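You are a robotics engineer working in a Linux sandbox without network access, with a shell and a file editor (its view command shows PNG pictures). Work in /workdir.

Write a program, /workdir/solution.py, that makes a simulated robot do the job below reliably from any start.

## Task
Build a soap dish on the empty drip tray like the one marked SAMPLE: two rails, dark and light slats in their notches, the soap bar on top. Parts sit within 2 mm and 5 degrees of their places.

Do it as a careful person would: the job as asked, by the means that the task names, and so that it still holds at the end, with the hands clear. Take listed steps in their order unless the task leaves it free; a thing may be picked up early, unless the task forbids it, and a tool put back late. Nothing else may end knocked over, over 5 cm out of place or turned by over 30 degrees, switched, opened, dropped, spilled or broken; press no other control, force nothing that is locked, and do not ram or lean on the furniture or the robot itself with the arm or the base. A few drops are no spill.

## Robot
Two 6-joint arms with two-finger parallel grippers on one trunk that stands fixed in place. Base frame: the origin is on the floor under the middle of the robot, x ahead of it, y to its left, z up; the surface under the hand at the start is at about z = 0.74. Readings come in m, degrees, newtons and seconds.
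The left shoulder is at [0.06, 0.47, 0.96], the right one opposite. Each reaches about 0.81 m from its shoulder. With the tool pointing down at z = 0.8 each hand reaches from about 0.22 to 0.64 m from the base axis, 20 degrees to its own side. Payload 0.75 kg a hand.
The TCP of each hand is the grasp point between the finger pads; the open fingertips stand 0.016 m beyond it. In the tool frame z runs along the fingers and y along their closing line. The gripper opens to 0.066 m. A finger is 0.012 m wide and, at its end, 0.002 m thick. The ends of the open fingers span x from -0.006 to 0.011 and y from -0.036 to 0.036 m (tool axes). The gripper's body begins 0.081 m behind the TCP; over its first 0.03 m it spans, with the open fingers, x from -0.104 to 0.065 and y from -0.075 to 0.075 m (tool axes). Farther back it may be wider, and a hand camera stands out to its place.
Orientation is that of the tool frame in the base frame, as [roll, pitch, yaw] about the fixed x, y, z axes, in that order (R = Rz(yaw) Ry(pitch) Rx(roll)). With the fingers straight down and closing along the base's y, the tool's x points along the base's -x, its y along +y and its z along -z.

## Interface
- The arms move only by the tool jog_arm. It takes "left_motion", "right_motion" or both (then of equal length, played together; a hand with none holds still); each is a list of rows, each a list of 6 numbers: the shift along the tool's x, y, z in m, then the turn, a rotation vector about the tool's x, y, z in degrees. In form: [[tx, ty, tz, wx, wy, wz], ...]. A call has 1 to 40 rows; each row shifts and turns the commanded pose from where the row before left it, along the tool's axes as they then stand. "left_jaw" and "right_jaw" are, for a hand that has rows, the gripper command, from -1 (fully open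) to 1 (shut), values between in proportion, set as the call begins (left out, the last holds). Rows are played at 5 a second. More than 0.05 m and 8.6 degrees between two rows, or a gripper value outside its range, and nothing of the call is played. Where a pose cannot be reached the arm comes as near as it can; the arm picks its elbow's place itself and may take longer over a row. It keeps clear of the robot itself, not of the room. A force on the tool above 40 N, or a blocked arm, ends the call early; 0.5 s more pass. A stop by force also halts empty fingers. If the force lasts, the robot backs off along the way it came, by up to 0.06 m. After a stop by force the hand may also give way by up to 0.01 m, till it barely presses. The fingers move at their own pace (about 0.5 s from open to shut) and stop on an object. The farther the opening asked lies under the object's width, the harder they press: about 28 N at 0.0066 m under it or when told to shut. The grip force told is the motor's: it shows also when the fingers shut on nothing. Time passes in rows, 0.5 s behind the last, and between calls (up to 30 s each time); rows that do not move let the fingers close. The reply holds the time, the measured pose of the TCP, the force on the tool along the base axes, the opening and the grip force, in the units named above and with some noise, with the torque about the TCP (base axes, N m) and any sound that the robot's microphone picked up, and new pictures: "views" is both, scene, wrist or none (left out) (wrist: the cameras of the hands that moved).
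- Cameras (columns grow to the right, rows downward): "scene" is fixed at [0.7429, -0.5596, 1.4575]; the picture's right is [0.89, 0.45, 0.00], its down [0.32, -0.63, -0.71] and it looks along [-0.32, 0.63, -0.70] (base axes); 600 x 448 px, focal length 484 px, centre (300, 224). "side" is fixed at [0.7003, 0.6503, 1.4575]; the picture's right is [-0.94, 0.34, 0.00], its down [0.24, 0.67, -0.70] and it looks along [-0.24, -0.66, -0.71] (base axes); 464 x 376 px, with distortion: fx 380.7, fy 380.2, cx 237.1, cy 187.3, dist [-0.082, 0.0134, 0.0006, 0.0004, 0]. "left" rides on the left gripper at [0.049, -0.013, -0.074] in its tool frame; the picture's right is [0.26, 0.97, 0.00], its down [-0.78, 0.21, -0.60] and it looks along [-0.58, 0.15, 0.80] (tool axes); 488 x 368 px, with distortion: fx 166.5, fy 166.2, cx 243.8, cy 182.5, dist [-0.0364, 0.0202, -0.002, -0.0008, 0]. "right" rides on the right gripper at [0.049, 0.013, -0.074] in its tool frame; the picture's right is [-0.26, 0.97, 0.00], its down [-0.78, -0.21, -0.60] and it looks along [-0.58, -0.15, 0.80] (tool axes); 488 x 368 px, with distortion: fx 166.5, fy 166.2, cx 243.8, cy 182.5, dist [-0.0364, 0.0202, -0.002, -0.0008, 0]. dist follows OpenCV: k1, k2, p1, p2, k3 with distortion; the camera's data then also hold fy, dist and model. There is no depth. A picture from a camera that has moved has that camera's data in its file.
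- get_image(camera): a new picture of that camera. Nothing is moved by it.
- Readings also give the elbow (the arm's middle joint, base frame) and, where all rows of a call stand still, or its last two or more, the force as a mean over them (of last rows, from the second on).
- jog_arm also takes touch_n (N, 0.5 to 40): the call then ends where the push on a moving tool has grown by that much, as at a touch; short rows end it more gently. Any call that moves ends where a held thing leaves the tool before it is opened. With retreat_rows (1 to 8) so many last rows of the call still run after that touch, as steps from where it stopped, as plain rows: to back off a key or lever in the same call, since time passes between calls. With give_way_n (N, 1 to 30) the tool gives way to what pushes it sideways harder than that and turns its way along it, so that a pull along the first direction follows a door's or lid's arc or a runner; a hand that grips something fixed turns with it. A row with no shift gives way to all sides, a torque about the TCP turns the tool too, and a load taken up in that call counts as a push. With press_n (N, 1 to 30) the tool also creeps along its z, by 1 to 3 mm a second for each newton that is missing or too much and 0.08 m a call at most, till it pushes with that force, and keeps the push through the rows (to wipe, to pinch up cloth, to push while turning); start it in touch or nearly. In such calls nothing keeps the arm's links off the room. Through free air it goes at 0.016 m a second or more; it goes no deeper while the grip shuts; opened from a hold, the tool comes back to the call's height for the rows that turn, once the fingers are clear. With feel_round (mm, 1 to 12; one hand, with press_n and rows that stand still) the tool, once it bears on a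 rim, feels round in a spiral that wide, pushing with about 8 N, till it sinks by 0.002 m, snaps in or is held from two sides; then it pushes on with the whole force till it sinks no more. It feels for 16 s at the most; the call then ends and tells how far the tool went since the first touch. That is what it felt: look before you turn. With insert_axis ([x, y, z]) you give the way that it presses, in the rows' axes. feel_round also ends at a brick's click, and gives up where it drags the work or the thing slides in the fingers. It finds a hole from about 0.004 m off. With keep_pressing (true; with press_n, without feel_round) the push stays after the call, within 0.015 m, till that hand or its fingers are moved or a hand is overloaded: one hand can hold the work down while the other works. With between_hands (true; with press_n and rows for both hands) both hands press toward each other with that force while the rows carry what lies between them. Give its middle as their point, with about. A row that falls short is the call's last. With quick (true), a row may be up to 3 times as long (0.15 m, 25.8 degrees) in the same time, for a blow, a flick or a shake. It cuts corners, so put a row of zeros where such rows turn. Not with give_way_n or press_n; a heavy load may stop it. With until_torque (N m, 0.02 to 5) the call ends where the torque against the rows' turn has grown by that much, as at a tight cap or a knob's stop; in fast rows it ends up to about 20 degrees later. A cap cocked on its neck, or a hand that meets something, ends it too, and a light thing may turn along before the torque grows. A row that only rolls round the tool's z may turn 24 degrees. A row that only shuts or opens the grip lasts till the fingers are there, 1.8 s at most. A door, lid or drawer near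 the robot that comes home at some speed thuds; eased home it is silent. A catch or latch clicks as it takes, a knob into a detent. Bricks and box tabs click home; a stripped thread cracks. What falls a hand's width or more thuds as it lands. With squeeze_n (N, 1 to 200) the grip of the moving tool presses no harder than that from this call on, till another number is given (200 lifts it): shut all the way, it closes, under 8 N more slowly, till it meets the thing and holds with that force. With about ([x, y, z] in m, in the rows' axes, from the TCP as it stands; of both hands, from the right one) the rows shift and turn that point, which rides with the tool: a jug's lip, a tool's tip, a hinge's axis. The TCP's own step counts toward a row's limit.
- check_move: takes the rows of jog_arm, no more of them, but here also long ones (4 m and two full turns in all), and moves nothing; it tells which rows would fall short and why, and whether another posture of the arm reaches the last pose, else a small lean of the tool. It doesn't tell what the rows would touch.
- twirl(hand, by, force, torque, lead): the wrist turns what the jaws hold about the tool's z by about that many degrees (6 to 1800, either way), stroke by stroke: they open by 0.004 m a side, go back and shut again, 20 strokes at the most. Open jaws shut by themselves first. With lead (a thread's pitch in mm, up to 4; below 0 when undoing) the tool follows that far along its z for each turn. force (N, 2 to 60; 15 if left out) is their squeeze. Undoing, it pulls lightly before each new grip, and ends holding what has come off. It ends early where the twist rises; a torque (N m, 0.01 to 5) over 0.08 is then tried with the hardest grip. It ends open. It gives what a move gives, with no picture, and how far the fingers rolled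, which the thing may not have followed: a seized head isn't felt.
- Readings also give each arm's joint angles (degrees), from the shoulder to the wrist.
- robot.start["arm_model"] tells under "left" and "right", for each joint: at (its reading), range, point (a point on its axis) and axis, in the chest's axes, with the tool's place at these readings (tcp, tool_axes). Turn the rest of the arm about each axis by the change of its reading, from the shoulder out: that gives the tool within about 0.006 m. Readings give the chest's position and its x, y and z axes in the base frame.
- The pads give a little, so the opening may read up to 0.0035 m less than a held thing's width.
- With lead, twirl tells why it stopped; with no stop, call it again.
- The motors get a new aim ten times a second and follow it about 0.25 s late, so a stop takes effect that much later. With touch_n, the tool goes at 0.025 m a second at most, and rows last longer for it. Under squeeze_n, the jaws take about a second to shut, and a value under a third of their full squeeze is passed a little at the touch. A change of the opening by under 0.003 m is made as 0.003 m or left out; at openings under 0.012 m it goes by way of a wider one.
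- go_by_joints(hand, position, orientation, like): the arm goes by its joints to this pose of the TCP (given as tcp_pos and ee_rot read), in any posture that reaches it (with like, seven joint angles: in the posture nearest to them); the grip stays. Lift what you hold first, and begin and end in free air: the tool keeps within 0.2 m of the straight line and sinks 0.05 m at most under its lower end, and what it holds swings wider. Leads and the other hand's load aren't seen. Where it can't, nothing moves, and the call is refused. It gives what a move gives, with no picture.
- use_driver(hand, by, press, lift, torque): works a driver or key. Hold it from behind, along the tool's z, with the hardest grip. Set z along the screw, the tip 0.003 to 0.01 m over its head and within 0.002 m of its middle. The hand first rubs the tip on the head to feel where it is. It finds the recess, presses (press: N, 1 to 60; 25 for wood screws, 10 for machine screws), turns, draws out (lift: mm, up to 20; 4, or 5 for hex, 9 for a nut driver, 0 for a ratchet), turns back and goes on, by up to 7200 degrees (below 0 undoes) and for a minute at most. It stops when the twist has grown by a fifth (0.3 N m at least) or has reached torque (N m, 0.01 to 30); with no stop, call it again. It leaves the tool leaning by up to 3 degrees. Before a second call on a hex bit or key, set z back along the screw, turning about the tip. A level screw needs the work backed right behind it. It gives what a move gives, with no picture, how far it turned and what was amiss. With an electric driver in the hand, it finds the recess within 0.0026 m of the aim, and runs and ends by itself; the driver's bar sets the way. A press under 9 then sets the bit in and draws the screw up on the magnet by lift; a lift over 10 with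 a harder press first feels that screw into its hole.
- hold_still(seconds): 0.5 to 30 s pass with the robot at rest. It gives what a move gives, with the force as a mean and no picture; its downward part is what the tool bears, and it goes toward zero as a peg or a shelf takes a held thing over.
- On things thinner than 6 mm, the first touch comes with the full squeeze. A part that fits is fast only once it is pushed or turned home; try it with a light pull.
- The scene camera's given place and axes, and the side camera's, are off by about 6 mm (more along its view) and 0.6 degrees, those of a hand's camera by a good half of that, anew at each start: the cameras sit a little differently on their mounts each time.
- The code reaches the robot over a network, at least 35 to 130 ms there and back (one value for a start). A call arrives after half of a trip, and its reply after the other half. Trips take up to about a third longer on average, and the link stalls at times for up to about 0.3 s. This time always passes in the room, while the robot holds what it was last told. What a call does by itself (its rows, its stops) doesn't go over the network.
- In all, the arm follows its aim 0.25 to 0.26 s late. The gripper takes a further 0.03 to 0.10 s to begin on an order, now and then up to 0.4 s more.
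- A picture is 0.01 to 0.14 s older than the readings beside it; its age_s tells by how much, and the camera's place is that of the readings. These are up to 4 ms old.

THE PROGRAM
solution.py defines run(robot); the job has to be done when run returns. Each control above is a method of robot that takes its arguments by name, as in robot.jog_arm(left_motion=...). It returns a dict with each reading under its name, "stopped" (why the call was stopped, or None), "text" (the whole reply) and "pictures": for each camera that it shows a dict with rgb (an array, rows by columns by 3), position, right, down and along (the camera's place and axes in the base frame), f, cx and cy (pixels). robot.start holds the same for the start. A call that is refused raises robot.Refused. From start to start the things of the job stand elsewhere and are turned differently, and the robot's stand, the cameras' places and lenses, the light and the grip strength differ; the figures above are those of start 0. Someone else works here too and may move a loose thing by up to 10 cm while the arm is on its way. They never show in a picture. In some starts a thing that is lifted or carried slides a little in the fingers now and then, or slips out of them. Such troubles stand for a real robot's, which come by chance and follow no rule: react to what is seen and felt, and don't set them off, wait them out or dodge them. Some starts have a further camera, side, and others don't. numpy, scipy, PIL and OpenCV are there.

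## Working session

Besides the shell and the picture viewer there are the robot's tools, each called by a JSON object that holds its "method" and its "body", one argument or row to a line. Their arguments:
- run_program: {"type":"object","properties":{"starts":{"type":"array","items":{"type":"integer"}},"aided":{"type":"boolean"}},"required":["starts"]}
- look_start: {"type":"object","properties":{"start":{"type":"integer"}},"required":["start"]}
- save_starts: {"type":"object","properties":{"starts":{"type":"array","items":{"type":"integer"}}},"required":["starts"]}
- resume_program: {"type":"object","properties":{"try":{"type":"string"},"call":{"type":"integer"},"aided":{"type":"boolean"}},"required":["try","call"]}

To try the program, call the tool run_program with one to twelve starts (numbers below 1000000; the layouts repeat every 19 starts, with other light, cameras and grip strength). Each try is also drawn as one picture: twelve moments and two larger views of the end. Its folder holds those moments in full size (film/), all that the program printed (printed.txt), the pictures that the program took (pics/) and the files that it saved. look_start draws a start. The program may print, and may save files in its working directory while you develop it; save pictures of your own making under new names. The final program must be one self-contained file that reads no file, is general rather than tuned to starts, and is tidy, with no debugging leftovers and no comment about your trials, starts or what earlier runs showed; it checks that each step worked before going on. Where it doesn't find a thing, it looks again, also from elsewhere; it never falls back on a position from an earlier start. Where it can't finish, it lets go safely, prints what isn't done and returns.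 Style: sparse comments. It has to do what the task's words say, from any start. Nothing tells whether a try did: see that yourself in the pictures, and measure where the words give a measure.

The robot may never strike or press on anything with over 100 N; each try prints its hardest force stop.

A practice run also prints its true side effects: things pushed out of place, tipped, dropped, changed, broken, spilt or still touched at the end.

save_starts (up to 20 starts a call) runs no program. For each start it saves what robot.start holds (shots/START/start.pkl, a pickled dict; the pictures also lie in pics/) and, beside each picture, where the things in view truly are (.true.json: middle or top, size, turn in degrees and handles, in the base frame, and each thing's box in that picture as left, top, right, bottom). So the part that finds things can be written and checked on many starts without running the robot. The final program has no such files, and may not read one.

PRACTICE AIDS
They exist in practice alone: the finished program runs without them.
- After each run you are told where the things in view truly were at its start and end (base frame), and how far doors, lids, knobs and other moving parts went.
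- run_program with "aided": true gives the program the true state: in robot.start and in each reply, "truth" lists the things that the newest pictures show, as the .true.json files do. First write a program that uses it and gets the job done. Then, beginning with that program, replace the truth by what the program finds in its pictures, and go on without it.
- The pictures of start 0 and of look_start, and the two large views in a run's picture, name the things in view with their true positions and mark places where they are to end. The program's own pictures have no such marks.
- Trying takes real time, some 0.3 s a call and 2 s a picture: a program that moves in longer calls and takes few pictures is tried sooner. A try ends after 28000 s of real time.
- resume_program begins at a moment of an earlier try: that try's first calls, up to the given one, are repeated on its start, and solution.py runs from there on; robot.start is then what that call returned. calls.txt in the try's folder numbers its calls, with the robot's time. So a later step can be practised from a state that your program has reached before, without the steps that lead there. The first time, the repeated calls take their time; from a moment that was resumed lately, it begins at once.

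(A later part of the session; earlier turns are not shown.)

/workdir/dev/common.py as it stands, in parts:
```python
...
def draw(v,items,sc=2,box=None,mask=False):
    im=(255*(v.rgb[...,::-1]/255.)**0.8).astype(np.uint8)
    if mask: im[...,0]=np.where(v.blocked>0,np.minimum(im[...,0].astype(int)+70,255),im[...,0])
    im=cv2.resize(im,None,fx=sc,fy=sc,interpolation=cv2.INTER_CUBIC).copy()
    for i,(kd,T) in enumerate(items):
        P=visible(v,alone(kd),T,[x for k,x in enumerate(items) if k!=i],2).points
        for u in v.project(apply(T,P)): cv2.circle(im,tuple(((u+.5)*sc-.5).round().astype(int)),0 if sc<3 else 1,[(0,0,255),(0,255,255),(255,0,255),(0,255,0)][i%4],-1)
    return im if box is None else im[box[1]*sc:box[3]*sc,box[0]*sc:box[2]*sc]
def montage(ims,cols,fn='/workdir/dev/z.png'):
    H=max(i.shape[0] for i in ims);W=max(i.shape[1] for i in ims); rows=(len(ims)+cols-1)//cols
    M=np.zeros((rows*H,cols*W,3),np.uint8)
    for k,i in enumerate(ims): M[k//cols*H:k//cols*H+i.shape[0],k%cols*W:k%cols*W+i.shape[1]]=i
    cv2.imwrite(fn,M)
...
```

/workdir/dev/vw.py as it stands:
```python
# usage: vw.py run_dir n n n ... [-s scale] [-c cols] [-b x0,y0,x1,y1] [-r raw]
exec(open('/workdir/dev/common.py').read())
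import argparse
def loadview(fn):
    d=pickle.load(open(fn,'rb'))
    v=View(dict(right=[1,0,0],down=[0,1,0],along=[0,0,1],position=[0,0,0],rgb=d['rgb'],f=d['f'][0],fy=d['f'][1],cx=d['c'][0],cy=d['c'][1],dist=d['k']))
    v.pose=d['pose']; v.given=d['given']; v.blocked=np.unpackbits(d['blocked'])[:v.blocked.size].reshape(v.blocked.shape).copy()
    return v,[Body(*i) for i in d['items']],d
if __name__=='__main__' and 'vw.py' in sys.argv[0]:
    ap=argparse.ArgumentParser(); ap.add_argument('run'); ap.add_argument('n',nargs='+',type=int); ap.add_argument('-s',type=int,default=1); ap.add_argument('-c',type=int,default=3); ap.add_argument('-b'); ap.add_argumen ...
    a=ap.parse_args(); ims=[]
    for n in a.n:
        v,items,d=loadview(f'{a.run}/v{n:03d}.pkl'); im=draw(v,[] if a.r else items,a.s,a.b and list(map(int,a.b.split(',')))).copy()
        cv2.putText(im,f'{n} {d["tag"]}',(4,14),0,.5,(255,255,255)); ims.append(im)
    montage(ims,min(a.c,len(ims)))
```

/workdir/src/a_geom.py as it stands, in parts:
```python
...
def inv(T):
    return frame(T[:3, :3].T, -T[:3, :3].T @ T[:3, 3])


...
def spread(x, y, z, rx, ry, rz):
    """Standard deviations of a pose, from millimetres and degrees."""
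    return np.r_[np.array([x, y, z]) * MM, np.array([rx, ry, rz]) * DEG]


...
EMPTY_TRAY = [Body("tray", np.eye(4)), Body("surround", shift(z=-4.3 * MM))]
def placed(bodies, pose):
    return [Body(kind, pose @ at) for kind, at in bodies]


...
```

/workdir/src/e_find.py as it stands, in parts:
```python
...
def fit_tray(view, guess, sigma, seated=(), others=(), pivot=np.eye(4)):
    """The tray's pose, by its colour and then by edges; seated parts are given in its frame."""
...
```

{"method": "run_program", "body": {
  "starts": [3,4,5,6,7,8,9,10,11],
  "aided": true
}}

```text
start 3: the program ran to its end; ended at 103 s after 30 calls; force stops 0; side effects: none; picture: runs/018_start3/film.png
truly, at the start (base frame, m): notched rail middle [0.456, -0.133, 0.75], turned -57.0 degrees; notched rail middle [0.369, -0.101, 0.75], turned -96.0 degrees; dark slat middle [0.329, 0.183, 0.749], turned 93.0 degrees; light slat middle [0.694, 0.216, 0.749], turned -126.0 degrees; dark slat middle [0.431, 0.083, 0.749], turned -111.0 degrees; light slat middle [0.579, -0.199, 0.749], turned -52.0 degrees; dark slat middle [0.304, 0.009, 0.749], turned -39.0 degrees; spearmint soap bar middle [0.555, 0.251, 0.752], turned 152.0 degrees; drip tray middle [0.588, 0.03, 0.748], turned -90.0 degrees; rosemary scent bottle middle [0.448, -0.305, 0.788], turned -87.0 degrees; spearmint scent bottle middle [0.538, -0.285, 0.788], turned -86.0 degrees
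truly, at the end (base frame, m): notched rail middle [0.456, -0.133, 0.75], turned -57.0 degrees; notched rail middle [0.369, -0.101, 0.75], turned -96.0 degrees; dark slat middle [0.329, 0.183, 0.749], turned 93.0 degrees; light slat middle [0.694, 0.216, 0.749], turned -126.0 degrees; dark slat middle [0.431, 0.083, 0.749], turned -111.0 degrees; light slat middle [0.579, -0.199, 0.749], turned -52.0 degrees; dark slat middle [0.304, 0.009, 0.749], turned -39.0 degrees; spearmint soap bar middle [0.555, 0.251, 0.752], turned 152.0 degrees; rosemary scent bottle middle [0.448, -0.305, 0.788], turned -87.0 degrees; spearmint scent bottle middle [0.538, -0.285, 0.788], turned -86.0 degrees; drip tray middle [0.588, 0.03, 0.748], turned -90.0 degrees; eucalyptus scent bottle middle [0.633, -0.315, 0.788], turned -96.0 degrees
WORLD t 0 tray [583.5  42.6] 89.9 sample ('3.17', array([195.3,   9.4])) [-0.59, 0.12, -0.83, 0.08, -0.58] bottles [[-141.0, -328.0], [-48.0, -310.0], [51.0, -337.0]]
    
mount left 1.0 0.066 [ 47.7 -16.  -80.3]
  tray left agree 0.96 inn [-16.1  -3.3   1.4  -0.9  -0.2  -0.3] err [-0.2  0.   0.   0.8  0.7 -0.3] [-1.8 13.6  0. ] 0.19 v001
  tray left agree 0.82 inn [ 1.7  0.7  1.6  0.8  0.1 -0.1] err [-0.   0.1  0.1  0.7  0.  -0.2] [-1.4 15.4 -0.2] 0.03 v002
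  tray left agree 0.96 inn [-1.5 -0.3 -1.  -0.1  0.9 -0.4] err [-0.1  0.1  0.1  0.5  0.5 -0.3] [-2.9 13.   0. ] 0.12 v003
WORLD t 51 tray [583.5  42.6] 89.9 sample ('3.17', array([195.3,   9.4])) [-0.59, 0.12, -0.83, 0.08, -0.58] bottles [[-141.0, -328.0], [-48.0, -310.0], [51.0, -337.0]]
    light 1.40 [106 187] 53 | soap 1.34 [-32 221] 152 | dark 1.62 [-259  152] 92 | dark 1.63 [-284  -24] 140 | dark 1.66 [-157   50] 69
mount right 1.0 0.066 [ 48.6  14.4 -77.1]
  tray right agree 0.89 inn [-11.3  -5.2   2.6   1.6  -2.1  -0.8] err [ 0.3  0.   0.  -3.   0.   0.7] [-6.4 14.7 -0. ] 0.29 v008
  tray right agree 0.84 inn [-1.   1.3 -2.2 -0.3 -0.3 -0.1] err [ 0.4 -0.1  0.  -2.9  0.   0.8] [-4.2 14.5  0.5] 0.35 v009
  tray right agree 0.89 inn [ 1.  -1.8  3.  -0.1 -0.7 -0. ] err [ 0.3  0.1  0.1 -2.9  0.3  0.4] [-6.7 16.9  0.1] 0.24 v010
WORLD t 103 tray [583.5  42.6] 89.9 sample ('3.17', array([195.3,   9.4])) [-0.59, 0.12, -0.83, 0.08, -0.58] bottles [[-141.0, -328.0], [-48.0, -310.0], [51.0, -337.0]]
    light 1.40 [106 187] 53 | soap 1.34 [-32 221] 152 | dark 1.62 [-259  152] 92 | dark 1.63 [-284  -24] 140 | dark 1.66 [-157   50] 69 | light 1.26 [  -9 -229] 128 | rail 1.54 [-132 -160] 122 | rail 1.21 [-219 -133] 83

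start 4: the program ran to its end; ended at 102 s after 30 calls; force stops 0; side effects: none; picture: runs/018_start4/film.png
truly, at the start (base frame, m): notched rail middle [0.534, -0.178, 0.75], turned 17.0 degrees; notched rail middle [0.49, -0.002, 0.75], turned 92.0 degrees; dark slat middle [0.355, 0.06, 0.749], turned -10.0 degrees; light slat middle [0.428, 0.159, 0.749], turned -88.0 degrees; dark slat middle [0.351, 0.228, 0.749], turned 45.0 degrees; light slat middle [0.517, 0.216, 0.749], turned 20.0 degrees; dark slat middle [0.314, -0.117, 0.749], turned 66.0 degrees; spearmint soap bar middle [0.516, 0.136, 0.752], turned 143.0 degrees; rosemary scent bottle middle [0.448, -0.355, 0.788], turned -87.0 degrees; spearmint scent bottle middle [0.538, -0.335, 0.788], turned -86.0 degrees; drip tray middle [0.588, -0.02, 0.748], turned -90.0 degrees; eucalyptus scent bottle middle [0.633, -0.365, 0.788], turned -96.0 degrees
truly, at the end (base frame, m): notched rail middle [0.534, -0.178, 0.75], turned 17.0 degrees; notched rail middle [0.49, -0.002, 0.75], turned 92.0 degrees; dark slat middle [0.355, 0.06, 0.749], turned -10.0 degrees; light slat middle [0.428, 0.159, 0.749], turned -88.0 degrees; dark slat middle [0.351, 0.228, 0.749], turned 45.0 degrees; light slat middle [0.517, 0.216, 0.749], turned 20.0 degrees; dark slat middle [0.314, -0.117, 0.749], turned 66.0 degrees; spearmint soap bar middle [0.516, 0.136, 0.752], turned 143.0 degrees; rosemary scent bottle middle [0.448, -0.355, 0.788], turned -87.0 degrees; spearmint scent bottle middle [0.538, -0.335, 0.788], turned -86.0 degrees; drip tray middle [0.588, -0.02, 0.748], turned -90.0 degrees; eucalyptus scent bottle middle [0.633, -0.365, 0.788], turned -96.0 degrees
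WORLD t 0 tray [601.3 -14.1] 90.0 sample ('2.30', array([156.3, 136.1])) [-0.67, -0.11, -0.98, 0.01, -0.64] bottles [[-140.0, -325.0], [-50.0, -304.0], [46.0, -337.0]]
    
mount left 0.9829059829059831 0.0659 [ 47.5 -12.9 -68.6]
  tray left agree 0.87 inn [-3.8 14.  -4.4 -1.5 -2.5 -1.9] err [-0.3 -0.  -0.   2.8 -0.4  0.3] [11.4  6.8 -0.1] 0.33 v001
  tray left agree 0.87 inn [-3.  -1.6 -1.6 -0.3  0.7  0.5] err [-0.4 -0.1 -0.2  2.5  0.4  0.3] [11.7  6.8  0.1] 0.38 v002
  tray left agree 0.90 inn [ 2.5 -1.  -2.2  0.1 -0.5 -0.3] err [-0.3 -0.2 -0.3  2.5  0.3  0.9] [11.3  6.5  0. ] 0.33 v003
WORLD t 50 tray [601.3 -14.1] 90.0 sample ('2.30', array([156.3, 136.1])) [-0.67, -0.11, -0.98, 0.01, -0.64] bottles [[-140.0, -325.0], [-50.0, -304.0], [46.0, -337.0]]
    light 1.57 [-162  178] 92 | dark 1.50 [-239  249] 44 | soap 1.62 [-73 156] 143 | dark 1.64 [-273  -95] 67 | rail 1.52 [-99  20] 92 | light 1.23 [-72 238] 19 | dark 1.59 [-233   83] 170
mount right 1.0 0.0659 [ 45.    8.7 -68.2]
  tray right agree 0.87 inn [-2.3 17.4 -6.4 -2.1  2.5  4.1] err [-0.4 -0.2 -0.1  1.9 -0.2  2.9] [11.5  2.9  0.8] -0.41 v008
  tray right agree 0.90 inn [-1.6  2.1 -1.9  0.2  0.3 -0. ] err [-0.6 -0.2 -0.   2.4 -0.2  2.4] [11.4  5.6  1. ] -0.56 v009
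  tray right agree 0.92 inn [ 1.  -2.9  3.7 -0.8 -0.  -0.3] err [-0.6 -0.1  0.1  3.  -0.2  1.8] [11.2  5.2  1.5] -0.6 v010
WORLD t 102 tray [601.3 -14.1] 90.0 sample ('2.30', array([156.3, 136.1])) [-0.67, -0.11, -0.98, 0.01, -0.64] bottles [[-140.0, -325.0], [-50.0, -304.0], [46.0, -337.0]]
    light 1.57 [-162  178] 92 | dark 1.50 [-239  249] 44 | soap 1.62 [-73 156] 143 | dark 1.64 [-273  -95] 67 | rail 1.52 [-99  20] 92 | light 1.23 [-72 238] 19 | dark 1.63 [-232   83] 170 | rail 1.18 [ -52 -157] 16

start 5: the program ran to its end; ended at 102 s after 30 calls; force stops 0; side effects: none; picture: runs/018_start5/film.png
truly, at the start (base frame, m): notched rail middle [0.324, -0.174, 0.75], turned -7.0 degrees; notched rail middle [0.587, -0.216, 0.75], turned 58.0 degrees; dark slat middle [0.456, -0.002, 0.749], turned -130.0 degrees; light slat middle [0.473, 0.144, 0.749], turned 28.0 degrees; dark slat middle [0.561, 0.225, 0.749], turned -29.0 degrees; light slat middle [0.46, -0.163, 0.749], turned 143.0 degrees; dark slat middle [0.318, -0.032, 0.749], turned 7.0 degrees; spearmint soap bar middle [0.674, 0.195, 0.752], turned -69.0 degrees; rosemary scent bottle middle [0.448, -0.355, 0.788], turned -87.0 degrees; spearmint scent bottle middle [0.538, -0.335, 0.788], turned -86.0 degrees; drip tray middle [0.588, -0.02, 0.748], turned -90.0 degrees; eucalyptus scent bottle middle [0.633, -0.365, 0.788], turned -96.0 degrees
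truly, at the end (base frame, m): notched rail middle [0.324, -0.174, 0.75], turned -7.0 degrees; notched rail middle [0.587, -0.216, 0.75], turned 58.0 degrees; dark slat middle [0.456, -0.002, 0.749], turned -130.0 degrees; light slat middle [0.473, 0.144, 0.749], turned 28.0 degrees; dark slat middle [0.561, 0.225, 0.749], turned -29.0 degrees; light slat middle [0.46, -0.163, 0.749], turned 143.0 degrees; dark slat middle [0.318, -0.032, 0.749], turned 7.0 degrees; spearmint soap bar middle [0.674, 0.195, 0.752], turned -69.0 degrees; rosemary scent bottle middle [0.448, -0.355, 0.788], turned -87.0 degrees; spearmint scent bottle middle [0.538, -0.335, 0.788], turned -86.0 degrees; drip tray middle [0.588, -0.02, 0.748], turned -90.0 degrees; eucalyptus scent bottle middle [0.633, -0.365, 0.788], turned -96.0 degrees
WORLD t 0 tray [595.3   0.7] 90.0 sample ('2.51', array([195.9,   9.5])) [-0.62, 0.07, -0.87, 0.12, -0.66] bottles [[-137.0, -316.0], [-47.0, -298.0], [49.0, -328.0]]
    
mount left 1.0 0.0659 [ 45.4  -9.6 -73.3]
  tray left agree 0.96 inn [-21.4   3.8   6.4   0.5   2.4   1.8] err [-0.3  0.   0.1 -1.6  1.1 -1.7] [ 3.6 10.   0. ] 0.25 v001
  tray left agree 0.81 inn [-0.2  1.1  4.6  0.3  0.4 -0.4] err [ 0.2  0.2  0.2 -2.4  0.2 -0.6] [ 6.6 16.5 -0.4] -0.19 v002
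  tray left agree 0.67 inn [-2.   4.1  2.6  2.8 -1.   1. ] err [ 0.6  0.5  0.  -4.1 -0.8  0.6] [ 9.9 26.7 -4.8] -0.58 v003
WORLD t 50 tray [595.3   0.7] 90.0 sample ('2.51', array([195.9,   9.5])) [-0.62, 0.07, -0.87, 0.12, -0.66] bottles [[-137.0, -316.0], [-47.0, -298.0], [49.0, -328.0]]
    light 1.51 [-112  169] 26 | soap 1.12 [ 83 210] 109 | dark 1.50 [-34 241] 149 | dark 1.48 [-137   24] 49 | rail 1.14 [-161 -115] 143 | dark 1.64 [-279  -13] 5
mount right 1.0 0.0659 [ 49.7  13.2 -73.4]
  tray right agree 0.95 inn [-22.2   4.6   3.4   1.7  -2.2  -2.9] err [ 0.5  0.1  0.  -2.1  0.  -1.5] [ 8.5 19.9 -0.5] 0.44 v008
  tray right agree 0.84 inn [ 0.5  0.   4.1  0.3 -1.2  0.4] err [ 0.9  0.1  0.1 -3.4 -0.4  0. ] [10.8 16.7 -0.4] 0.82 v009
  tray right agree 0.93 inn [-0.1  0.5 -0.4 -0.1 -0.5  0.5] err [ 0.7  0.1  0.  -3.5 -0.1 -0. ] [ 9.5 20.2 -0.4] 0.69 v010
WORLD t 102 tray [595.3   0.7] 90.0 sample ('2.51', array([195.9,   9.5])) [-0.62, 0.07, -0.87, 0.12, -0.66] bottles [[-137.0, -316.0], [-47.0, -298.0], [49.0, -328.0]]
    light 1.51 [-112  169] 26 | soap 1.12 [ 83 210] 109 | dark 1.50 [-34 241] 149 | dark 1.64 [-279  -13] 5 | dark 1.61 [-133   16] 50 | rail 1.52 [  -3 -197] 58 | light 1.46 [-128 -145] 143 | rail 1.29 [-264 -155] -6

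start 6: the program ran to its end; ended at 107 s after 30 calls; force stops 0; side effects: none; picture: runs/018_start6/film.png
truly, at the start (base frame, m): notched rail middle [0.518, -0.157, 0.75], turned -163.0 degrees; notched rail middle [0.348, -0.139, 0.75], turned 62.0 degrees; dark slat middle [0.427, 0.129, 0.749], turned -61.0 degrees; light slat middle [0.573, 0.292, 0.749], turned -143.0 degrees; dark slat middle [0.355, 0.177, 0.749], turned 98.0 degrees; light slat middle [0.439, -0.044, 0.749], turned -89.0 degrees; dark slat middle [0.296, 0.119, 0.749], turned 81.0 degrees; spearmint soap bar middle [0.416, 0.299, 0.752], turned -79.0 degrees; rosemary scent bottle middle [0.448, -0.305, 0.788], turned -87.0 degrees; spearmint scent bottle middle [0.538, -0.285, 0.788], turned -86.0 degrees; drip tray middle [0.588, 0.03, 0.748], turned -90.0 degrees; eucalyptus scent bottle middle [0.633, -0.315, 0.788], turned -96.0 degrees
truly, at the end (base frame, m): notched rail middle [0.518, -0.157, 0.75], turned -163.0 degrees; notched rail middle [0.348, -0.139, 0.75], turned 62.0 degrees; dark slat middle [0.427, 0.129, 0.749], turned -61.0 degrees; light slat middle [0.573, 0.292, 0.749], turned -143.0 degrees; dark slat middle [0.355, 0.177, 0.749], turned 98.0 degrees; light slat middle [0.439, -0.044, 0.749], turned -89.0 degrees; dark slat middle [0.296, 0.119, 0.749], turned 81.0 degrees; spearmint soap bar middle [0.416, 0.299, 0.752], turned -79.0 degrees; rosemary scent bottle middle [0.448, -0.305, 0.788], turned -87.0 degrees; spearmint scent bottle middle [0.538, -0.285, 0.788], turned -86.0 degrees; drip tray middle [0.588, 0.03, 0.748], turned -90.0 degrees; eucalyptus scent bottle middle [0.633, -0.315, 0.788], turned -96.0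 degrees
WORLD t 0 tray [589.9  23.4] 89.9 sample ('2.63', array([163.7,  47.5])) [-0.6, -0.02, -0.77, 0.07, -0.59] bottles [[-141.0, -329.0], [-69.0, -299.0], [48.0, -344.0]]
    
mount left 1.0 0.066 [ 54.8 -11.7 -80.4]
  tray left agree 0.94 inn [ 6.4 -1.4  3.9 -0.2  1.8 -0.7] err [ 0.   0.   0.  -2.4  0.8  2.1] [ -1.6 -14.4   0.3] -0.02 v001
  tray left agree 0.87 inn [-0.4  1.7  1.3  0.4  1.  -0.5] err [ 0.3 -0.1  0.  -3.4  0.5  3.2] [  0.6 -12.5   0.5] -0.27 v002
  tray left agree 0.95 inn [ 1.2 -2.   1.9 -0.6  0.1  0. ] err [ 0.2  0.   0.1 -3.   0.5  2.8] [ -0.4 -14.2   0.8] -0.2 v003
WORLD t 53 tray [589.9  23.4] 89.9 sample ('2.63', array([163.7,  47.5])) [-0.6, -0.02, -0.77, 0.07, -0.59] bottles [[-141.0, -329.0], [-69.0, -299.0], [48.0, -344.0]]
    dark 1.61 [-163   99] 120 | light 1.36 [-16 263] 37 | light 1.42 [-150  -74] 90 | soap 1.54 [-173  269] 101 | dark 1.64 [-292   87] 81 | dark 1.63 [-233  146] 98
mount right 0.9914529914529915 0.066 [ 49.8  13.  -68.3]
  tray right agree 0.70 inn [ 8.9  1.8 -0.4 -0.7 -0.7  0.6] err [-0.2 -0.2 -0.1 -0.5  0.9  0.7] [ 0.6 -2.6  1. ] -0.18 v008
  tray right agree 0.85 inn [ 0.3  2.2 -5.5 -0.3  0.9 -0.4] err [-0.6 -0.2 -0.1  0.6  1.4 -0.5] [ 0.5 -0.3  1.2] -0.5 v009
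  tray right agree 0.83 inn [-1.1 -4.   3.1 -0.7  0.1 -0.5] err [-0.4 -0.1  0.1  1.2  1.1 -0.9] [ 0.5 -2.2  2. ] -0.44 v010
WORLD t 107 tray [589.9  23.4] 89.9 sample ('2.63', array([163.7,  47.5])) [-0.66, -0.29, -0.92, -0.03, -0.58] bottles [[-141.0, -329.0], [-69.0, -299.0], [48.0, -344.0]]
    dark 1.61 [-163   99] 120 | light 1.36 [-16 263] 37 | soap 1.54 [-173  269] 101 | dark 1.64 [-292   87] 81 | dark 1.63 [-233  146] 98 | rail 1.18 [ -70 -186] 16 | light 1.44 [-149  -72] 90 | dark 0.97 [-240 -188] 61 | rail 1.33 [-241 -165] 61

start 7: the program ran to its end; ended at 100 s after 30 calls; force stops 0; side effects: none; picture: runs/018_start7/film.png
truly, at the start (base frame, m): notched rail middle [0.33, -0.154, 0.75], turned 139.0 degrees; notched rail middle [0.496, -0.034, 0.75], turned -83.0 degrees; dark slat middle [0.484, 0.088, 0.749], turned 56.0 degrees; light slat middle [0.516, 0.222, 0.749], turned -93.0 degrees; dark slat middle [0.423, 0.223, 0.749], turned -179.0 degrees; light slat middle [0.368, -0.032, 0.749], turned 86.0 degrees; dark slat middle [0.323, 0.029, 0.749], turned -71.0 degrees; spearmint soap bar middle [0.62, 0.131, 0.752], turned -45.0 degrees; rosemary scent bottle middle [0.448, -0.355, 0.788], turned -87.0 degrees; drip tray middle [0.588, -0.02, 0.748], turned -90.0 degrees; spearmint scent bottle middle [0.538, -0.335, 0.788], turned -86.0 degrees
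truly, at the end (base frame, m): notched rail middle [0.33, -0.154, 0.75], turned 139.0 degrees; notched rail middle [0.496, -0.034, 0.75], turned -83.0 degrees; dark slat middle [0.484, 0.088, 0.749], turned 56.0 degrees; light slat middle [0.516, 0.222, 0.749], turned -93.0 degrees; dark slat middle [0.423, 0.223, 0.749], turned -179.0 degrees; light slat middle [0.368, -0.032, 0.749], turned 86.0 degrees; dark slat middle [0.323, 0.029, 0.749], turned -71.0 degrees; spearmint soap bar middle [0.62, 0.131, 0.752], turned -45.0 degrees; rosemary scent bottle middle [0.448, -0.355, 0.788], turned -87.0 degrees; spearmint scent bottle middle [0.538, -0.335, 0.788], turned -86.0 degrees; drip tray middle [0.588, -0.02, 0.748], turned -90.0 degrees
WORLD t 0 tray [589.8  -1.4] 90.5 sample ('2.55', array([232.6,  -0.7])) [-0.66, -0.13, -0.83, 0.0, -0.46] bottles [[-138.0, -323.0], [-51.0, -305.0], [48.0, -338.0]]
    
mount left 0.9914529914529915 0.0661 [ 50.8 -11.1 -72.7]
  tray left agree 0.88 inn [-19.4   7.7  -7.1  -2.4  -4.1  -4.1] err [-0.6  0.   0.   4.4 -0.8  1.3] [-0.3 22.6 -0.6] 0.57 v001
  tray left agree 0.88 inn [-2.1 -0.7 -1.9  0.1  1.  -0.1] err [-0.7 -0.1 -0.1  3.8 -0.3  1.6] [-1.7 20.2  0.1] 0.66 v002
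  tray left agree 0.93 inn [ 1.   0.2 -1.6 -0.2  0.4 -0.3] err [-0.8 -0.2 -0.1  3.9 -0.1  1.4] [-2.8 17.2  0.8] 0.76 v003
WORLD t 50 tray [589.8  -1.4] 90.5 sample ('2.55', array([232.6,  -0.7])) [-0.66, -0.13, -0.83, 0.0, -0.46] bottles [[-138.0, -323.0], [-51.0, -305.0], [48.0, -338.0]]
    dark 1.54 [-167  242] 1 | light 1.40 [-73 236] 87 | soap 1.59 [ 32 150] 135 | dark 1.02 [-165  231] -179 | rail 1.48 [-90 -16] 98 | dark 1.68 [-104  107] 56 | light 1.39 [-219  -15] 86 | dark 1.35 [-266   50] 109
mount right 0.9914529914529915 0.0661 [ 43.5  10.4 -71.6]
  tray right agree 0.95 inn [-15.1   1.8  -1.4  -2.    1.3   1.3] err [ 0.1 -0.1 -0.   1.7  0.6  1.2] [8.8 9.1 0.5] 0.13 v008
  tray right agree 0.86 inn [ 0.   1.  -0.3  0.2 -0.3  0. ] err [ 0.2 -0.1 -0.   1.4  0.6  1.3] [9.6 9.2 0.6] 0.16 v009
  tray right agree 0.92 inn [-0.4 -2.1  2.  -0.8 -0.1  0. ] err [ 0.1 -0.1  0.   2.   0.7  1. ] [ 9.2 10.5  1.2] 0.09 v010
WORLD t 100 tray [589.8  -1.4] 90.5 sample ('2.55', array([232.6,  -0.7])) [-0.66, -0.13, -0.83, 0.0, -0.46] bottles [[-138.0, -323.0], [-51.0, -305.0], [48.0, -338.0]]
    dark 1.54 [-167  242] 1 | light 1.40 [-73 236] 87 | soap 1.59 [ 32 150] 135 | dark 1.02 [-165  231] -179 | dark 1.68 [-104  107] 56 | light 1.39 [-219  -15] 86 | dark 1.64 [-265   45] 109 | rail 1.51 [-91 -17] 97 | rail 1.39 [-257 -140] 139

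start 8: the program ran to its end; ended at 102 s after 30 calls; force stops 0; side effects: none; picture: runs/018_start8/film.png
truly, at the start (base frame, m): notched rail middle [0.368, -0.207, 0.75], turned -114.0 degrees; notched rail middle [0.497, -0.228, 0.75], turned 176.0 degrees; dark slat middle [0.388, -0.07, 0.749], turned -180.0 degrees; light slat middle [0.541, 0.248, 0.749], turned -135.0 degrees; dark slat middle [0.447, 0.004, 0.749], turned 127.0 degrees; light slat middle [0.334, 0.134, 0.749], turned -2.0 degrees; dark slat middle [0.466, 0.153, 0.749], turned 102.0 degrees; spearmint soap bar middle [0.576, 0.131, 0.752], turned -155.0 degrees; rosemary scent bottle middle [0.448, -0.355, 0.788], turned -87.0 degrees; spearmint scent bottle middle [0.538, -0.335, 0.788], turned -86.0 degrees; drip tray middle [0.588, -0.02, 0.748], turned -90.0 degrees
truly, at the end (base frame, m): notched rail middle [0.368, -0.207, 0.75], turned -114.0 degrees; notched rail middle [0.497, -0.228, 0.75], turned 176.0 degrees; dark slat middle [0.388, -0.07, 0.749], turned -180.0 degrees; light slat middle [0.541, 0.248, 0.749], turned -135.0 degrees; dark slat middle [0.447, 0.004, 0.749], turned 127.0 degrees; light slat middle [0.334, 0.134, 0.749], turned -2.0 degrees; dark slat middle [0.466, 0.153, 0.749], turned 102.0 degrees; spearmint soap bar middle [0.576, 0.131, 0.752], turned -155.0 degrees; rosemary scent bottle middle [0.448, -0.355, 0.788], turned -87.0 degrees; spearmint scent bottle middle [0.538, -0.335, 0.788], turned -86.0 degrees; drip tray middle [0.588, -0.02, 0.748], turned -90.0 degrees; eucalyptus scent bottle middle [0.633, -0.365, 0.788], turned -96.0 degrees
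WORLD t 0 tray [575.3 -24.9] 89.5 sample ('2.46', array([221.3,  49.8])) [-0.62, 0.09, -0.79, 0.18, -0.54] bottles [[-144.0, -344.0], [-54.0, -314.0], [48.0, -350.0]]
    
mount left 0.9658119658119657 0.0661 [ 46.8 -16.1 -76.2]
  tray left agree 0.92 inn [ -1.1 -16.3   8.5  -2.5   1.6   2.4] err [ 0.3  0.1  0.1  0.6  2.8 -1.4] [3.5 2.9 0.2] -0.3 v001
  tray left agree 0.82 inn [-3.4 -0.9  0.9  0.2  1.1 -0.2] err [ 0.3  0.  -0.  -0.2  3.2 -0.9] [3.2 3.1 0.3] -0.34 v002
  tray left agree 0.95 inn [ 3.3 -1.  -0.  -0.3  0.2 -0. ] err [ 0.3  0.  -0.   0.1  3.1 -1.2] [ 1.8 -0.4  0.8] -0.24 v003
WORLD t 50 tray [575.3 -24.9] 89.5 sample ('2.46', array([221.3,  49.8])) [-0.62, 0.09, -0.79, 0.18, -0.54] bottles [[-144.0, -344.0], [-54.0, -314.0], [48.0, -350.0]]
    soap 1.55 [-10 151] 24 | dark 1.63 [-121  175] 101 | light 1.43 [-253  156] -2 | dark 1.70 [-200  -49] 179 | light 1.40 [-45 269] 45 | dark 1.65 [-141   26] 125
mount right 1.0 0.0661 [ 46.6  13.8 -71. ]
  tray right agree 0.57 inn [-5.9 -8.1  7.9  1.2  0.5  1.7] err [0. 0. 0. 0. 0. 0.] [0. 0. 0.] 0.0 v008
  tray right agree 0.93 inn [  4.7 -10.1  -0.2   0.9  -0.9   2.3] err [-0.  -0.2 -0.1 -1.6 -1.   2.4] [-20.1   0.3   0.6] -0.03 v009
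  tray right agree 0.93 inn [-1.  -2.2  2.5 -0.3 -0.2 -0.1] err [-0.1 -0.1 -0.  -1.3 -1.1  2. ] [-22.1   2.2   0.4] -0.12 v010
WORLD t 102 tray [575.3 -24.9] 89.5 sample ('2.46', array([221.3,  49.8])) [-0.62, 0.09, -0.79, 0.18, -0.54] bottles [[-144.0, -344.0], [-54.0, -314.0], [48.0, -350.0]]
    soap 1.55 [-10 151] 24 | dark 1.63 [-121  175] 101 | light 1.43 [-253  156] -2 | dark 1.70 [-200  -49] 179 | light 1.40 [-45 269] 45 | rail 1.17 [ -93 -208] 176 | dark 1.68 [-139   26] 126 | dark 1.00 [-112 -216] -4 | rail 1.48 [-221 -184] 65

start 9: the program crashed; ended at 67 s after 18 calls; force stops 0; side effects: none; picture: runs/018_start9/film.png
truly, at the start (base frame, m): notched rail middle [0.383, -0.133, 0.75], turned 18.0 degrees; notched rail middle [0.514, 0.003, 0.75], turned 93.0 degrees; dark slat middle [0.376, 0.3, 0.749], turned 141.0 degrees; light slat middle [0.512, 0.156, 0.749], turned -122.0 degrees; dark slat middle [0.377, 0.203, 0.749], turned -93.0 degrees; light slat middle [0.497, 0.264, 0.749], turned 37.0 degrees; dark slat middle [0.347, -0.006, 0.749], turned -2.0 degrees; spearmint soap bar middle [0.684, 0.32, 0.752], turned -104.0 degrees; rosemary scent bottle middle [0.498, -0.255, 0.788], turned -87.0 degrees; spearmint scent bottle middle [0.588, -0.235, 0.788], turned -86.0 degrees
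truly, at the end (base frame, m): notched rail middle [0.383, -0.133, 0.75], turned 18.0 degrees; notched rail middle [0.514, 0.003, 0.75], turned 93.0 degrees; dark slat middle [0.376, 0.3, 0.749], turned 141.0 degrees; light slat middle [0.512, 0.156, 0.749], turned -122.0 degrees; dark slat middle [0.377, 0.203, 0.749], turned -93.0 degrees; light slat middle [0.497, 0.264, 0.749], turned 37.0 degrees; dark slat middle [0.347, -0.006, 0.749], turned -2.0 degrees; spearmint soap bar middle [0.684, 0.32, 0.752], turned -104.0 degrees; drip tray middle [0.638, 0.08, 0.748], turned -90.0 degrees; spearmint scent bottle middle [0.588, -0.235, 0.788], turned -86.0 degrees; rosemary scent bottle middle [0.498, -0.255, 0.788], turned -87.0 degrees; eucalyptus scent bottle middle [0.683, -0.265, 0.788], turned -96.0 degrees; sample soap dish middle [0.835, 0.158, 0.786], turned -107.0 degrees
WORLD t 0 tray [635.7  74.5] 90.0 sample ('2.62', array([208.2,  73.1])) [-0.62, 0.03, -0.81, 0.07, -0.66] bottles [[-142.0, -326.0], [-55.0, -302.0], [47.0, -362.0]]
    
mount left 1.0 0.066 [ 49.6 -11.4 -71.8]
  tray left agree 0.93 inn [ 3.7 -1.3  0.1 -1.2 -1.3  0.2] err [ 0.1  0.   0.   2.1  0.5 -0.7] [ 5.4  3.9 -0.2] -0.11 v001
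  tray left agree 0.90 inn [-2.1 -1.1 -4.5 -0.3 -0.2  0.3] err [-0.5 -0.1 -0.2  2.7  1.6 -2. ] [ 1.6 -3.5  0.1] 0.44 v002
  tray left agree 0.96 inn [ 2.2 -0.3 -0.1 -0.1  0.   0.2] err [-0.5 -0.1 -0.2  2.8  1.4 -2.2] [ 1.3 -4.7  0.4] 0.45 v003
WORLD t 50 tray [635.7  74.5] 90.0 sample ('2.62', array([208.2,  73.1])) [-0.62, 0.03, -0.81, 0.07, -0.66] bottles [[-142.0, -326.0], [-55.0, -302.0], [47.0, -362.0]]
    light 1.41 [-125   76] 58 | soap 1.55 [ 48 241] 76 | rail 1.54 [-121  -78] 92 | light 1.44 [-139  184] 37 | dark 1.59 [-261  219] 140 | dark 1.59 [-261  122] 86 | dark 1.67 [-290  -89] 178
mount right 0.9914529914529915 0.066 [ 44.4  11.3 -68.6]
  tray right agree 0.90 inn [ 6.6 -4.6  1.9 -1.4 -0.4  0.4] err [-0.1 -0.1 -0.  -0.3  1.2  1. ] [-2.2 -3.   0.8] -0.09 v008
Traceback (most recent call last):
  File "solution.py", line 1423, in run
    job.survey()
    ~~~~~~~~~~^^
  File "solution.py", line 1149, in survey
    self.calibrate(hand)
    ~~~~~~~~~~~~~~^^^^^^
  File "solution.py", line 1177, in calibrate
    view = self.look_at(hand, self.world.tray[:3, 3], bearing * DEG, spin * DEG)
  File "solution.py", line 1130, in look_at
    self.travel(hand, viewpoint(self.world, hand, target, *how), OPEN)
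                      ~~~~~~~~~^^^^^^^^^^^^^^^^^^^^^^^^^^^^^^^^
  File "solution.py", line 1095, in viewpoint
    raise Trouble(f"the {hand.name} hand has no place to look from")
<run_path>.Trouble: the right hand has no place to look from

start 10: the program ran to its end; ended at 102 s after 31 calls; force stops 0; side effects: none; picture: runs/018_start10/film.png
truly, at the start (base frame, m): notched rail middle [0.413, -0.196, 0.75], turned 12.0 degrees; notched rail middle [0.495, -0.125, 0.75], turned 19.0 degrees; dark slat middle [0.286, 0.168, 0.749], turned -140.0 degrees; light slat middle [0.535, 0.298, 0.749], turned -156.0 degrees; dark slat middle [0.434, 0.002, 0.749], turned -81.0 degrees; light slat middle [0.335, 0.045, 0.749], turned 48.0 degrees; dark slat middle [0.405, 0.144, 0.749], turned -81.0 degrees; spearmint soap bar middle [0.664, 0.319, 0.752], turned 3.0 degrees; rosemary scent bottle middle [0.448, -0.255, 0.788], turned -87.0 degrees; drip tray middle [0.588, 0.08, 0.748], turned -90.0 degrees; spearmint scent bottle middle [0.538, -0.235, 0.788], turned -86.0 degrees
truly, at the end (base frame, m): notched rail middle [0.413, -0.196, 0.75], turned 12.0 degrees; notched rail middle [0.495, -0.125, 0.75], turned 19.0 degrees; dark slat middle [0.286, 0.168, 0.749], turned -140.0 degrees; light slat middle [0.535, 0.298, 0.749], turned -156.0 degrees; dark slat middle [0.434, 0.002, 0.749], turned -81.0 degrees; light slat middle [0.335, 0.045, 0.749], turned 48.0 degrees; dark slat middle [0.405, 0.144, 0.749], turned -81.0 degrees; spearmint soap bar middle [0.664, 0.319, 0.752], turned 3.0 degrees; rosemary scent bottle middle [0.448, -0.255, 0.788], turned -87.0 degrees; spearmint scent bottle middle [0.538, -0.235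, 0.788], turned -86.0 degrees; drip tray middle [0.588, 0.08, 0.748], turned -90.0 degrees; eucalyptus scent bottle middle [0.633, -0.265, 0.788], turned -96.0 degrees
WORLD t 0 tray [583.7  70.1] 90.1 sample ('2.50', array([ 190.2, -124.4])) [-0.58, -0.07, -0.83, -0.03, -0.67] bottles [[-135.0, -334.0], [-42.0, -313.0], [48.0, -346.0]]
    
mount left 1.0 0.0659 [ 51.6  -9.5 -77.6]
  tray left agree 0.86 inn [11.5 -6.6 -0.3 -0.6 -0.4 -0.5] err [ 0.2 -0.  -0.   0.3  0.2  0.9] [-3.  -7.3  0.2] -0.2 v001
  tray left agree 0.89 inn [-0.4 -0.4  4.   0.5  0.3 -0. ] err [ 0.5  0.1  0.1 -0.3 -0.5  1.5] [-2.  -3.1 -0.3] -0.51 v002
  tray left agree 0.96 inn [-2.7  2.7 -3.9 -0.1  1.  -1.3] err [ 0.3 -0.  -0.1 -0.8  0.4  2. ] [-2.8 -7.4 -0.2] -0.35 v003
WORLD t 50 tray [583.7  70.1] 90.1 sample ('2.50', array([ 190.2, -124.4])) [-0.58, -0.07, -0.83, -0.03, -0.67] bottles [[-135.0, -334.0], [-42.0, -313.0], [48.0, -346.0]]
    dark 1.06 [-48 205] 23 | light 1.39 [-55 219] 23 | soap 1.24 [ 72 239] 4 | dark 1.66 [-302   92] 39 | dark 1.66 [-185   68] 98 | light 1.47 [-253  -29] 47 | dark 1.66 [-155  -73] 98
mount right 0.9914529914529915 0.0659 [ 43.1   9.6 -67.8]
  tray right agree 0.51 inn [-1.2  3.1 19.8 -0.8 -1.5 -1.2] err [0. 0. 0. 0. 0. 0.] [0. 0. 0.] 0.0 v008
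  tray right agree 0.87 inn [ 13.  -10.8   6.    0.1  -1.6  -1.8] err [ 0.1 -0.1 -0.  -1.5  1.3 -0.5] [-1.6 -7.3  0.8] 0.06 v009
  tray right agree 0.51 inn [-6.8  6.3 11.1 -0.2  0.3 -0.4] err [ 0.1 -0.1 -0.  -1.5  1.3 -0.5] [-1.6 -7.3  0.8] 0.06 v010
WORLD t 102 tray [583.7  70.1] 90.1 sample ('2.50', array([ 190.2, -124.4])) [-0.58, -0.07, -0.83, -0.03, -0.67] bottles [[-135.0, -334.0], [-42.0, -313.0], [48.0, -346.0]]
    dark 1.06 [-48 205] 23 | light 1.39 [-55 219] 23 | soap 1.24 [ 72 239] 4 | dark 1.66 [-302   92] 39 | dark 1.66 [-185   68] 98 | light 1.47 [-253  -29] 47 | dark 1.66 [-155  -73] 98 | rail 1.04 [ -88 -206] 18 | rail 1.34 [-170 -277] 11

start 11: the program crashed; ended at 66 s after 19 calls; force stops 0; side effects: none; picture: runs/018_start11/film.png
truly, at the start (base frame, m): notched rail middle [0.359, -0.132, 0.75], turned -3.0 degrees; notched rail middle [0.623, -0.094, 0.75], turned 162.0 degrees; dark slat middle [0.351, 0.242, 0.749], turned -163.0 degrees; light slat middle [0.615, 0.262, 0.749], turned -6.0 degrees; dark slat middle [0.342, 0.164, 0.749], turned 92.0 degrees; light slat middle [0.464, -0.003, 0.749], turned -90.0 degrees; dark slat middle [0.516, 0.203, 0.749], turned 18.0 degrees; spearmint soap bar middle [0.725, 0.224, 0.752], turned 0.0 degrees; rosemary scent bottle middle [0.448, -0.255, 0.788], turned -87.0 degrees; drip tray middle [0.588, 0.08, 0.748], turned -90.0 degrees; spearmint scent bottle middle [0.538, -0.235, 0.788], turned -86.0 degrees
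truly, at the end (base frame, m): notched rail middle [0.359, -0.132, 0.75], turned -3.0 degrees; notched rail middle [0.623, -0.094, 0.75], turned 162.0 degrees; dark slat middle [0.351, 0.242, 0.749], turned -163.0 degrees; light slat middle [0.615, 0.262, 0.749], turned -6.0 degrees; dark slat middle [0.342, 0.164, 0.749], turned 92.0 degrees; light slat middle [0.464, -0.003, 0.749], turned -90.0 degrees; dark slat middle [0.516, 0.203, 0.749], turned 18.0 degrees; spearmint soap bar middle [0.725, 0.224, 0.752], turned 0.0 degrees; drip tray middle [0.588, 0.08, 0.748], turned -90.0 degrees; sample soap dish middle [0.752, 0.09, 0.786], turned -94.0 degrees; spearmint scent bottle middle [0.538, -0.235, 0.788], turned -86.0 degrees; rosemary scent bottle middle [0.448, -0.255, 0.788], turned -87.0 degrees; eucalyptus scent bottle middle [0.633, -0.265, 0.788], turned -96.0 degrees
WORLD t 0 tray [590.3  82.2] 89.8 sample ('2.45', array([176.6,  11.8])) [-0.73, -0.25, -0.92, -0.16, -0.51] bottles [[-138.0, -340.0], [-48.0, -322.0], [48.0, -343.0]]
    
mount left 1.0 0.0661 [ 43.6 -12.1 -68.7]
  tray left agree 0.95 inn [-2.4  0.8  2.5 -0.4  0.7  0.2] err [-0.1  0.   0.  -0.7  0.6  0.2] [ 2.2 -1.3  0.1] 0.07 v001
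  tray left agree 0.88 inn [-0.5  1.   3.3  1.2  0.4 -0.3] err [ 0.2  0.2  0.1 -1.2 -0.3  1. ] [ 3.1  3.3 -0.4] -0.24 v002
  tray left agree 0.96 inn [ 0.5  0.2 -2.3  0.   0.3 -0.3] err [ 0.2  0.1  0.  -1.4 -0.   1.1] [2.5 1.8 0.1] -0.22 v003
WORLD t 49 tray [590.3  82.2] 89.8 sample ('2.45', array([176.6,  11.8])) [-0.71, -0.25, -0.89, -0.17, -0.53] bottles [[-138.0, -340.0], [-48.0, -322.0], [48.0, -343.0]]
    light 1.45 [ 28 182] 173 | soap 1.44 [138 144] 0 | light 1.42 [-125  -81] 90 | dark 1.52 [-247   85] 91 | dark 1.65 [-71 123] 18 | dark 1.62 [-236  162] 16
mount right 0.9745762711864407 0.0661 [ 47.8  11.9 -78.2]
  tray right agree 0.85 inn [-5.1  2.9 -7.6  1.6  0.8  0.5] err [-0.  -0.2 -0.1 -0.4 -1.5  0.2] [-5.2  2.6  0.5] -0.0 v008
Traceback (most recent call last):
  File "solution.py", line 1423, in run
    job.survey()
    ~~~~~~~~~~^^
  File "solution.py", line 1149, in survey
    self.calibrate(hand)
    ~~~~~~~~~~~~~~^^^^^^
  File "solution.py", line 1177, in calibrate
    view = self.look_at(hand, self.world.tray[:3, 3], bearing * DEG, spin * DEG)
  File "solution.py", line 1130, in look_at
    self.travel(hand, viewpoint(self.world, hand, target, *how), OPEN)
                      ~~~~~~~~~^^^^^^^^^^^^^^^^^^^^^^^^^^^^^^^^
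  File "solution.py", line 1095, in viewpoint
    raise Trouble(f"the {hand.name} hand has no place to look from")
<run_path>.Trouble: the right hand has no place to look from
```

```bash
cd /workdir && cat > dev/t15.py <<'EOF'
exec(open('/workdir/dev/vw.py').read().split("if __name__")[0])
ims=[]
for a in sys.argv[1:]:
    r,n=a.split(':'); fn=glob.glob(f'runs/01[789]_start{r}/v{int(n):03d}.pkl')[0]
    v,items,d=loadview(fn); v.pose=d['before']
    f=fit_tray(v,d['tray'],spread(12,12,6,3.5,3.5,3.5),pivot=inv(d['tray'])@v.pose); print(a,f.agree)
    ims+=[draw(v,placed(EMPTY_TRAY,f.pose),2,(100,0,400,220)),cv2.resize((np.dstack([v.teal]*3)*255).astype(np.uint8),None,fx=1,fy=1)]
montage(ims,2)
EOF
python dev/t15.py 1:8 10:8 5:3
```

```text
1:8 0.6437900121820433
10:8 0.5142402624711682
5:3 0.48424389783387317
```

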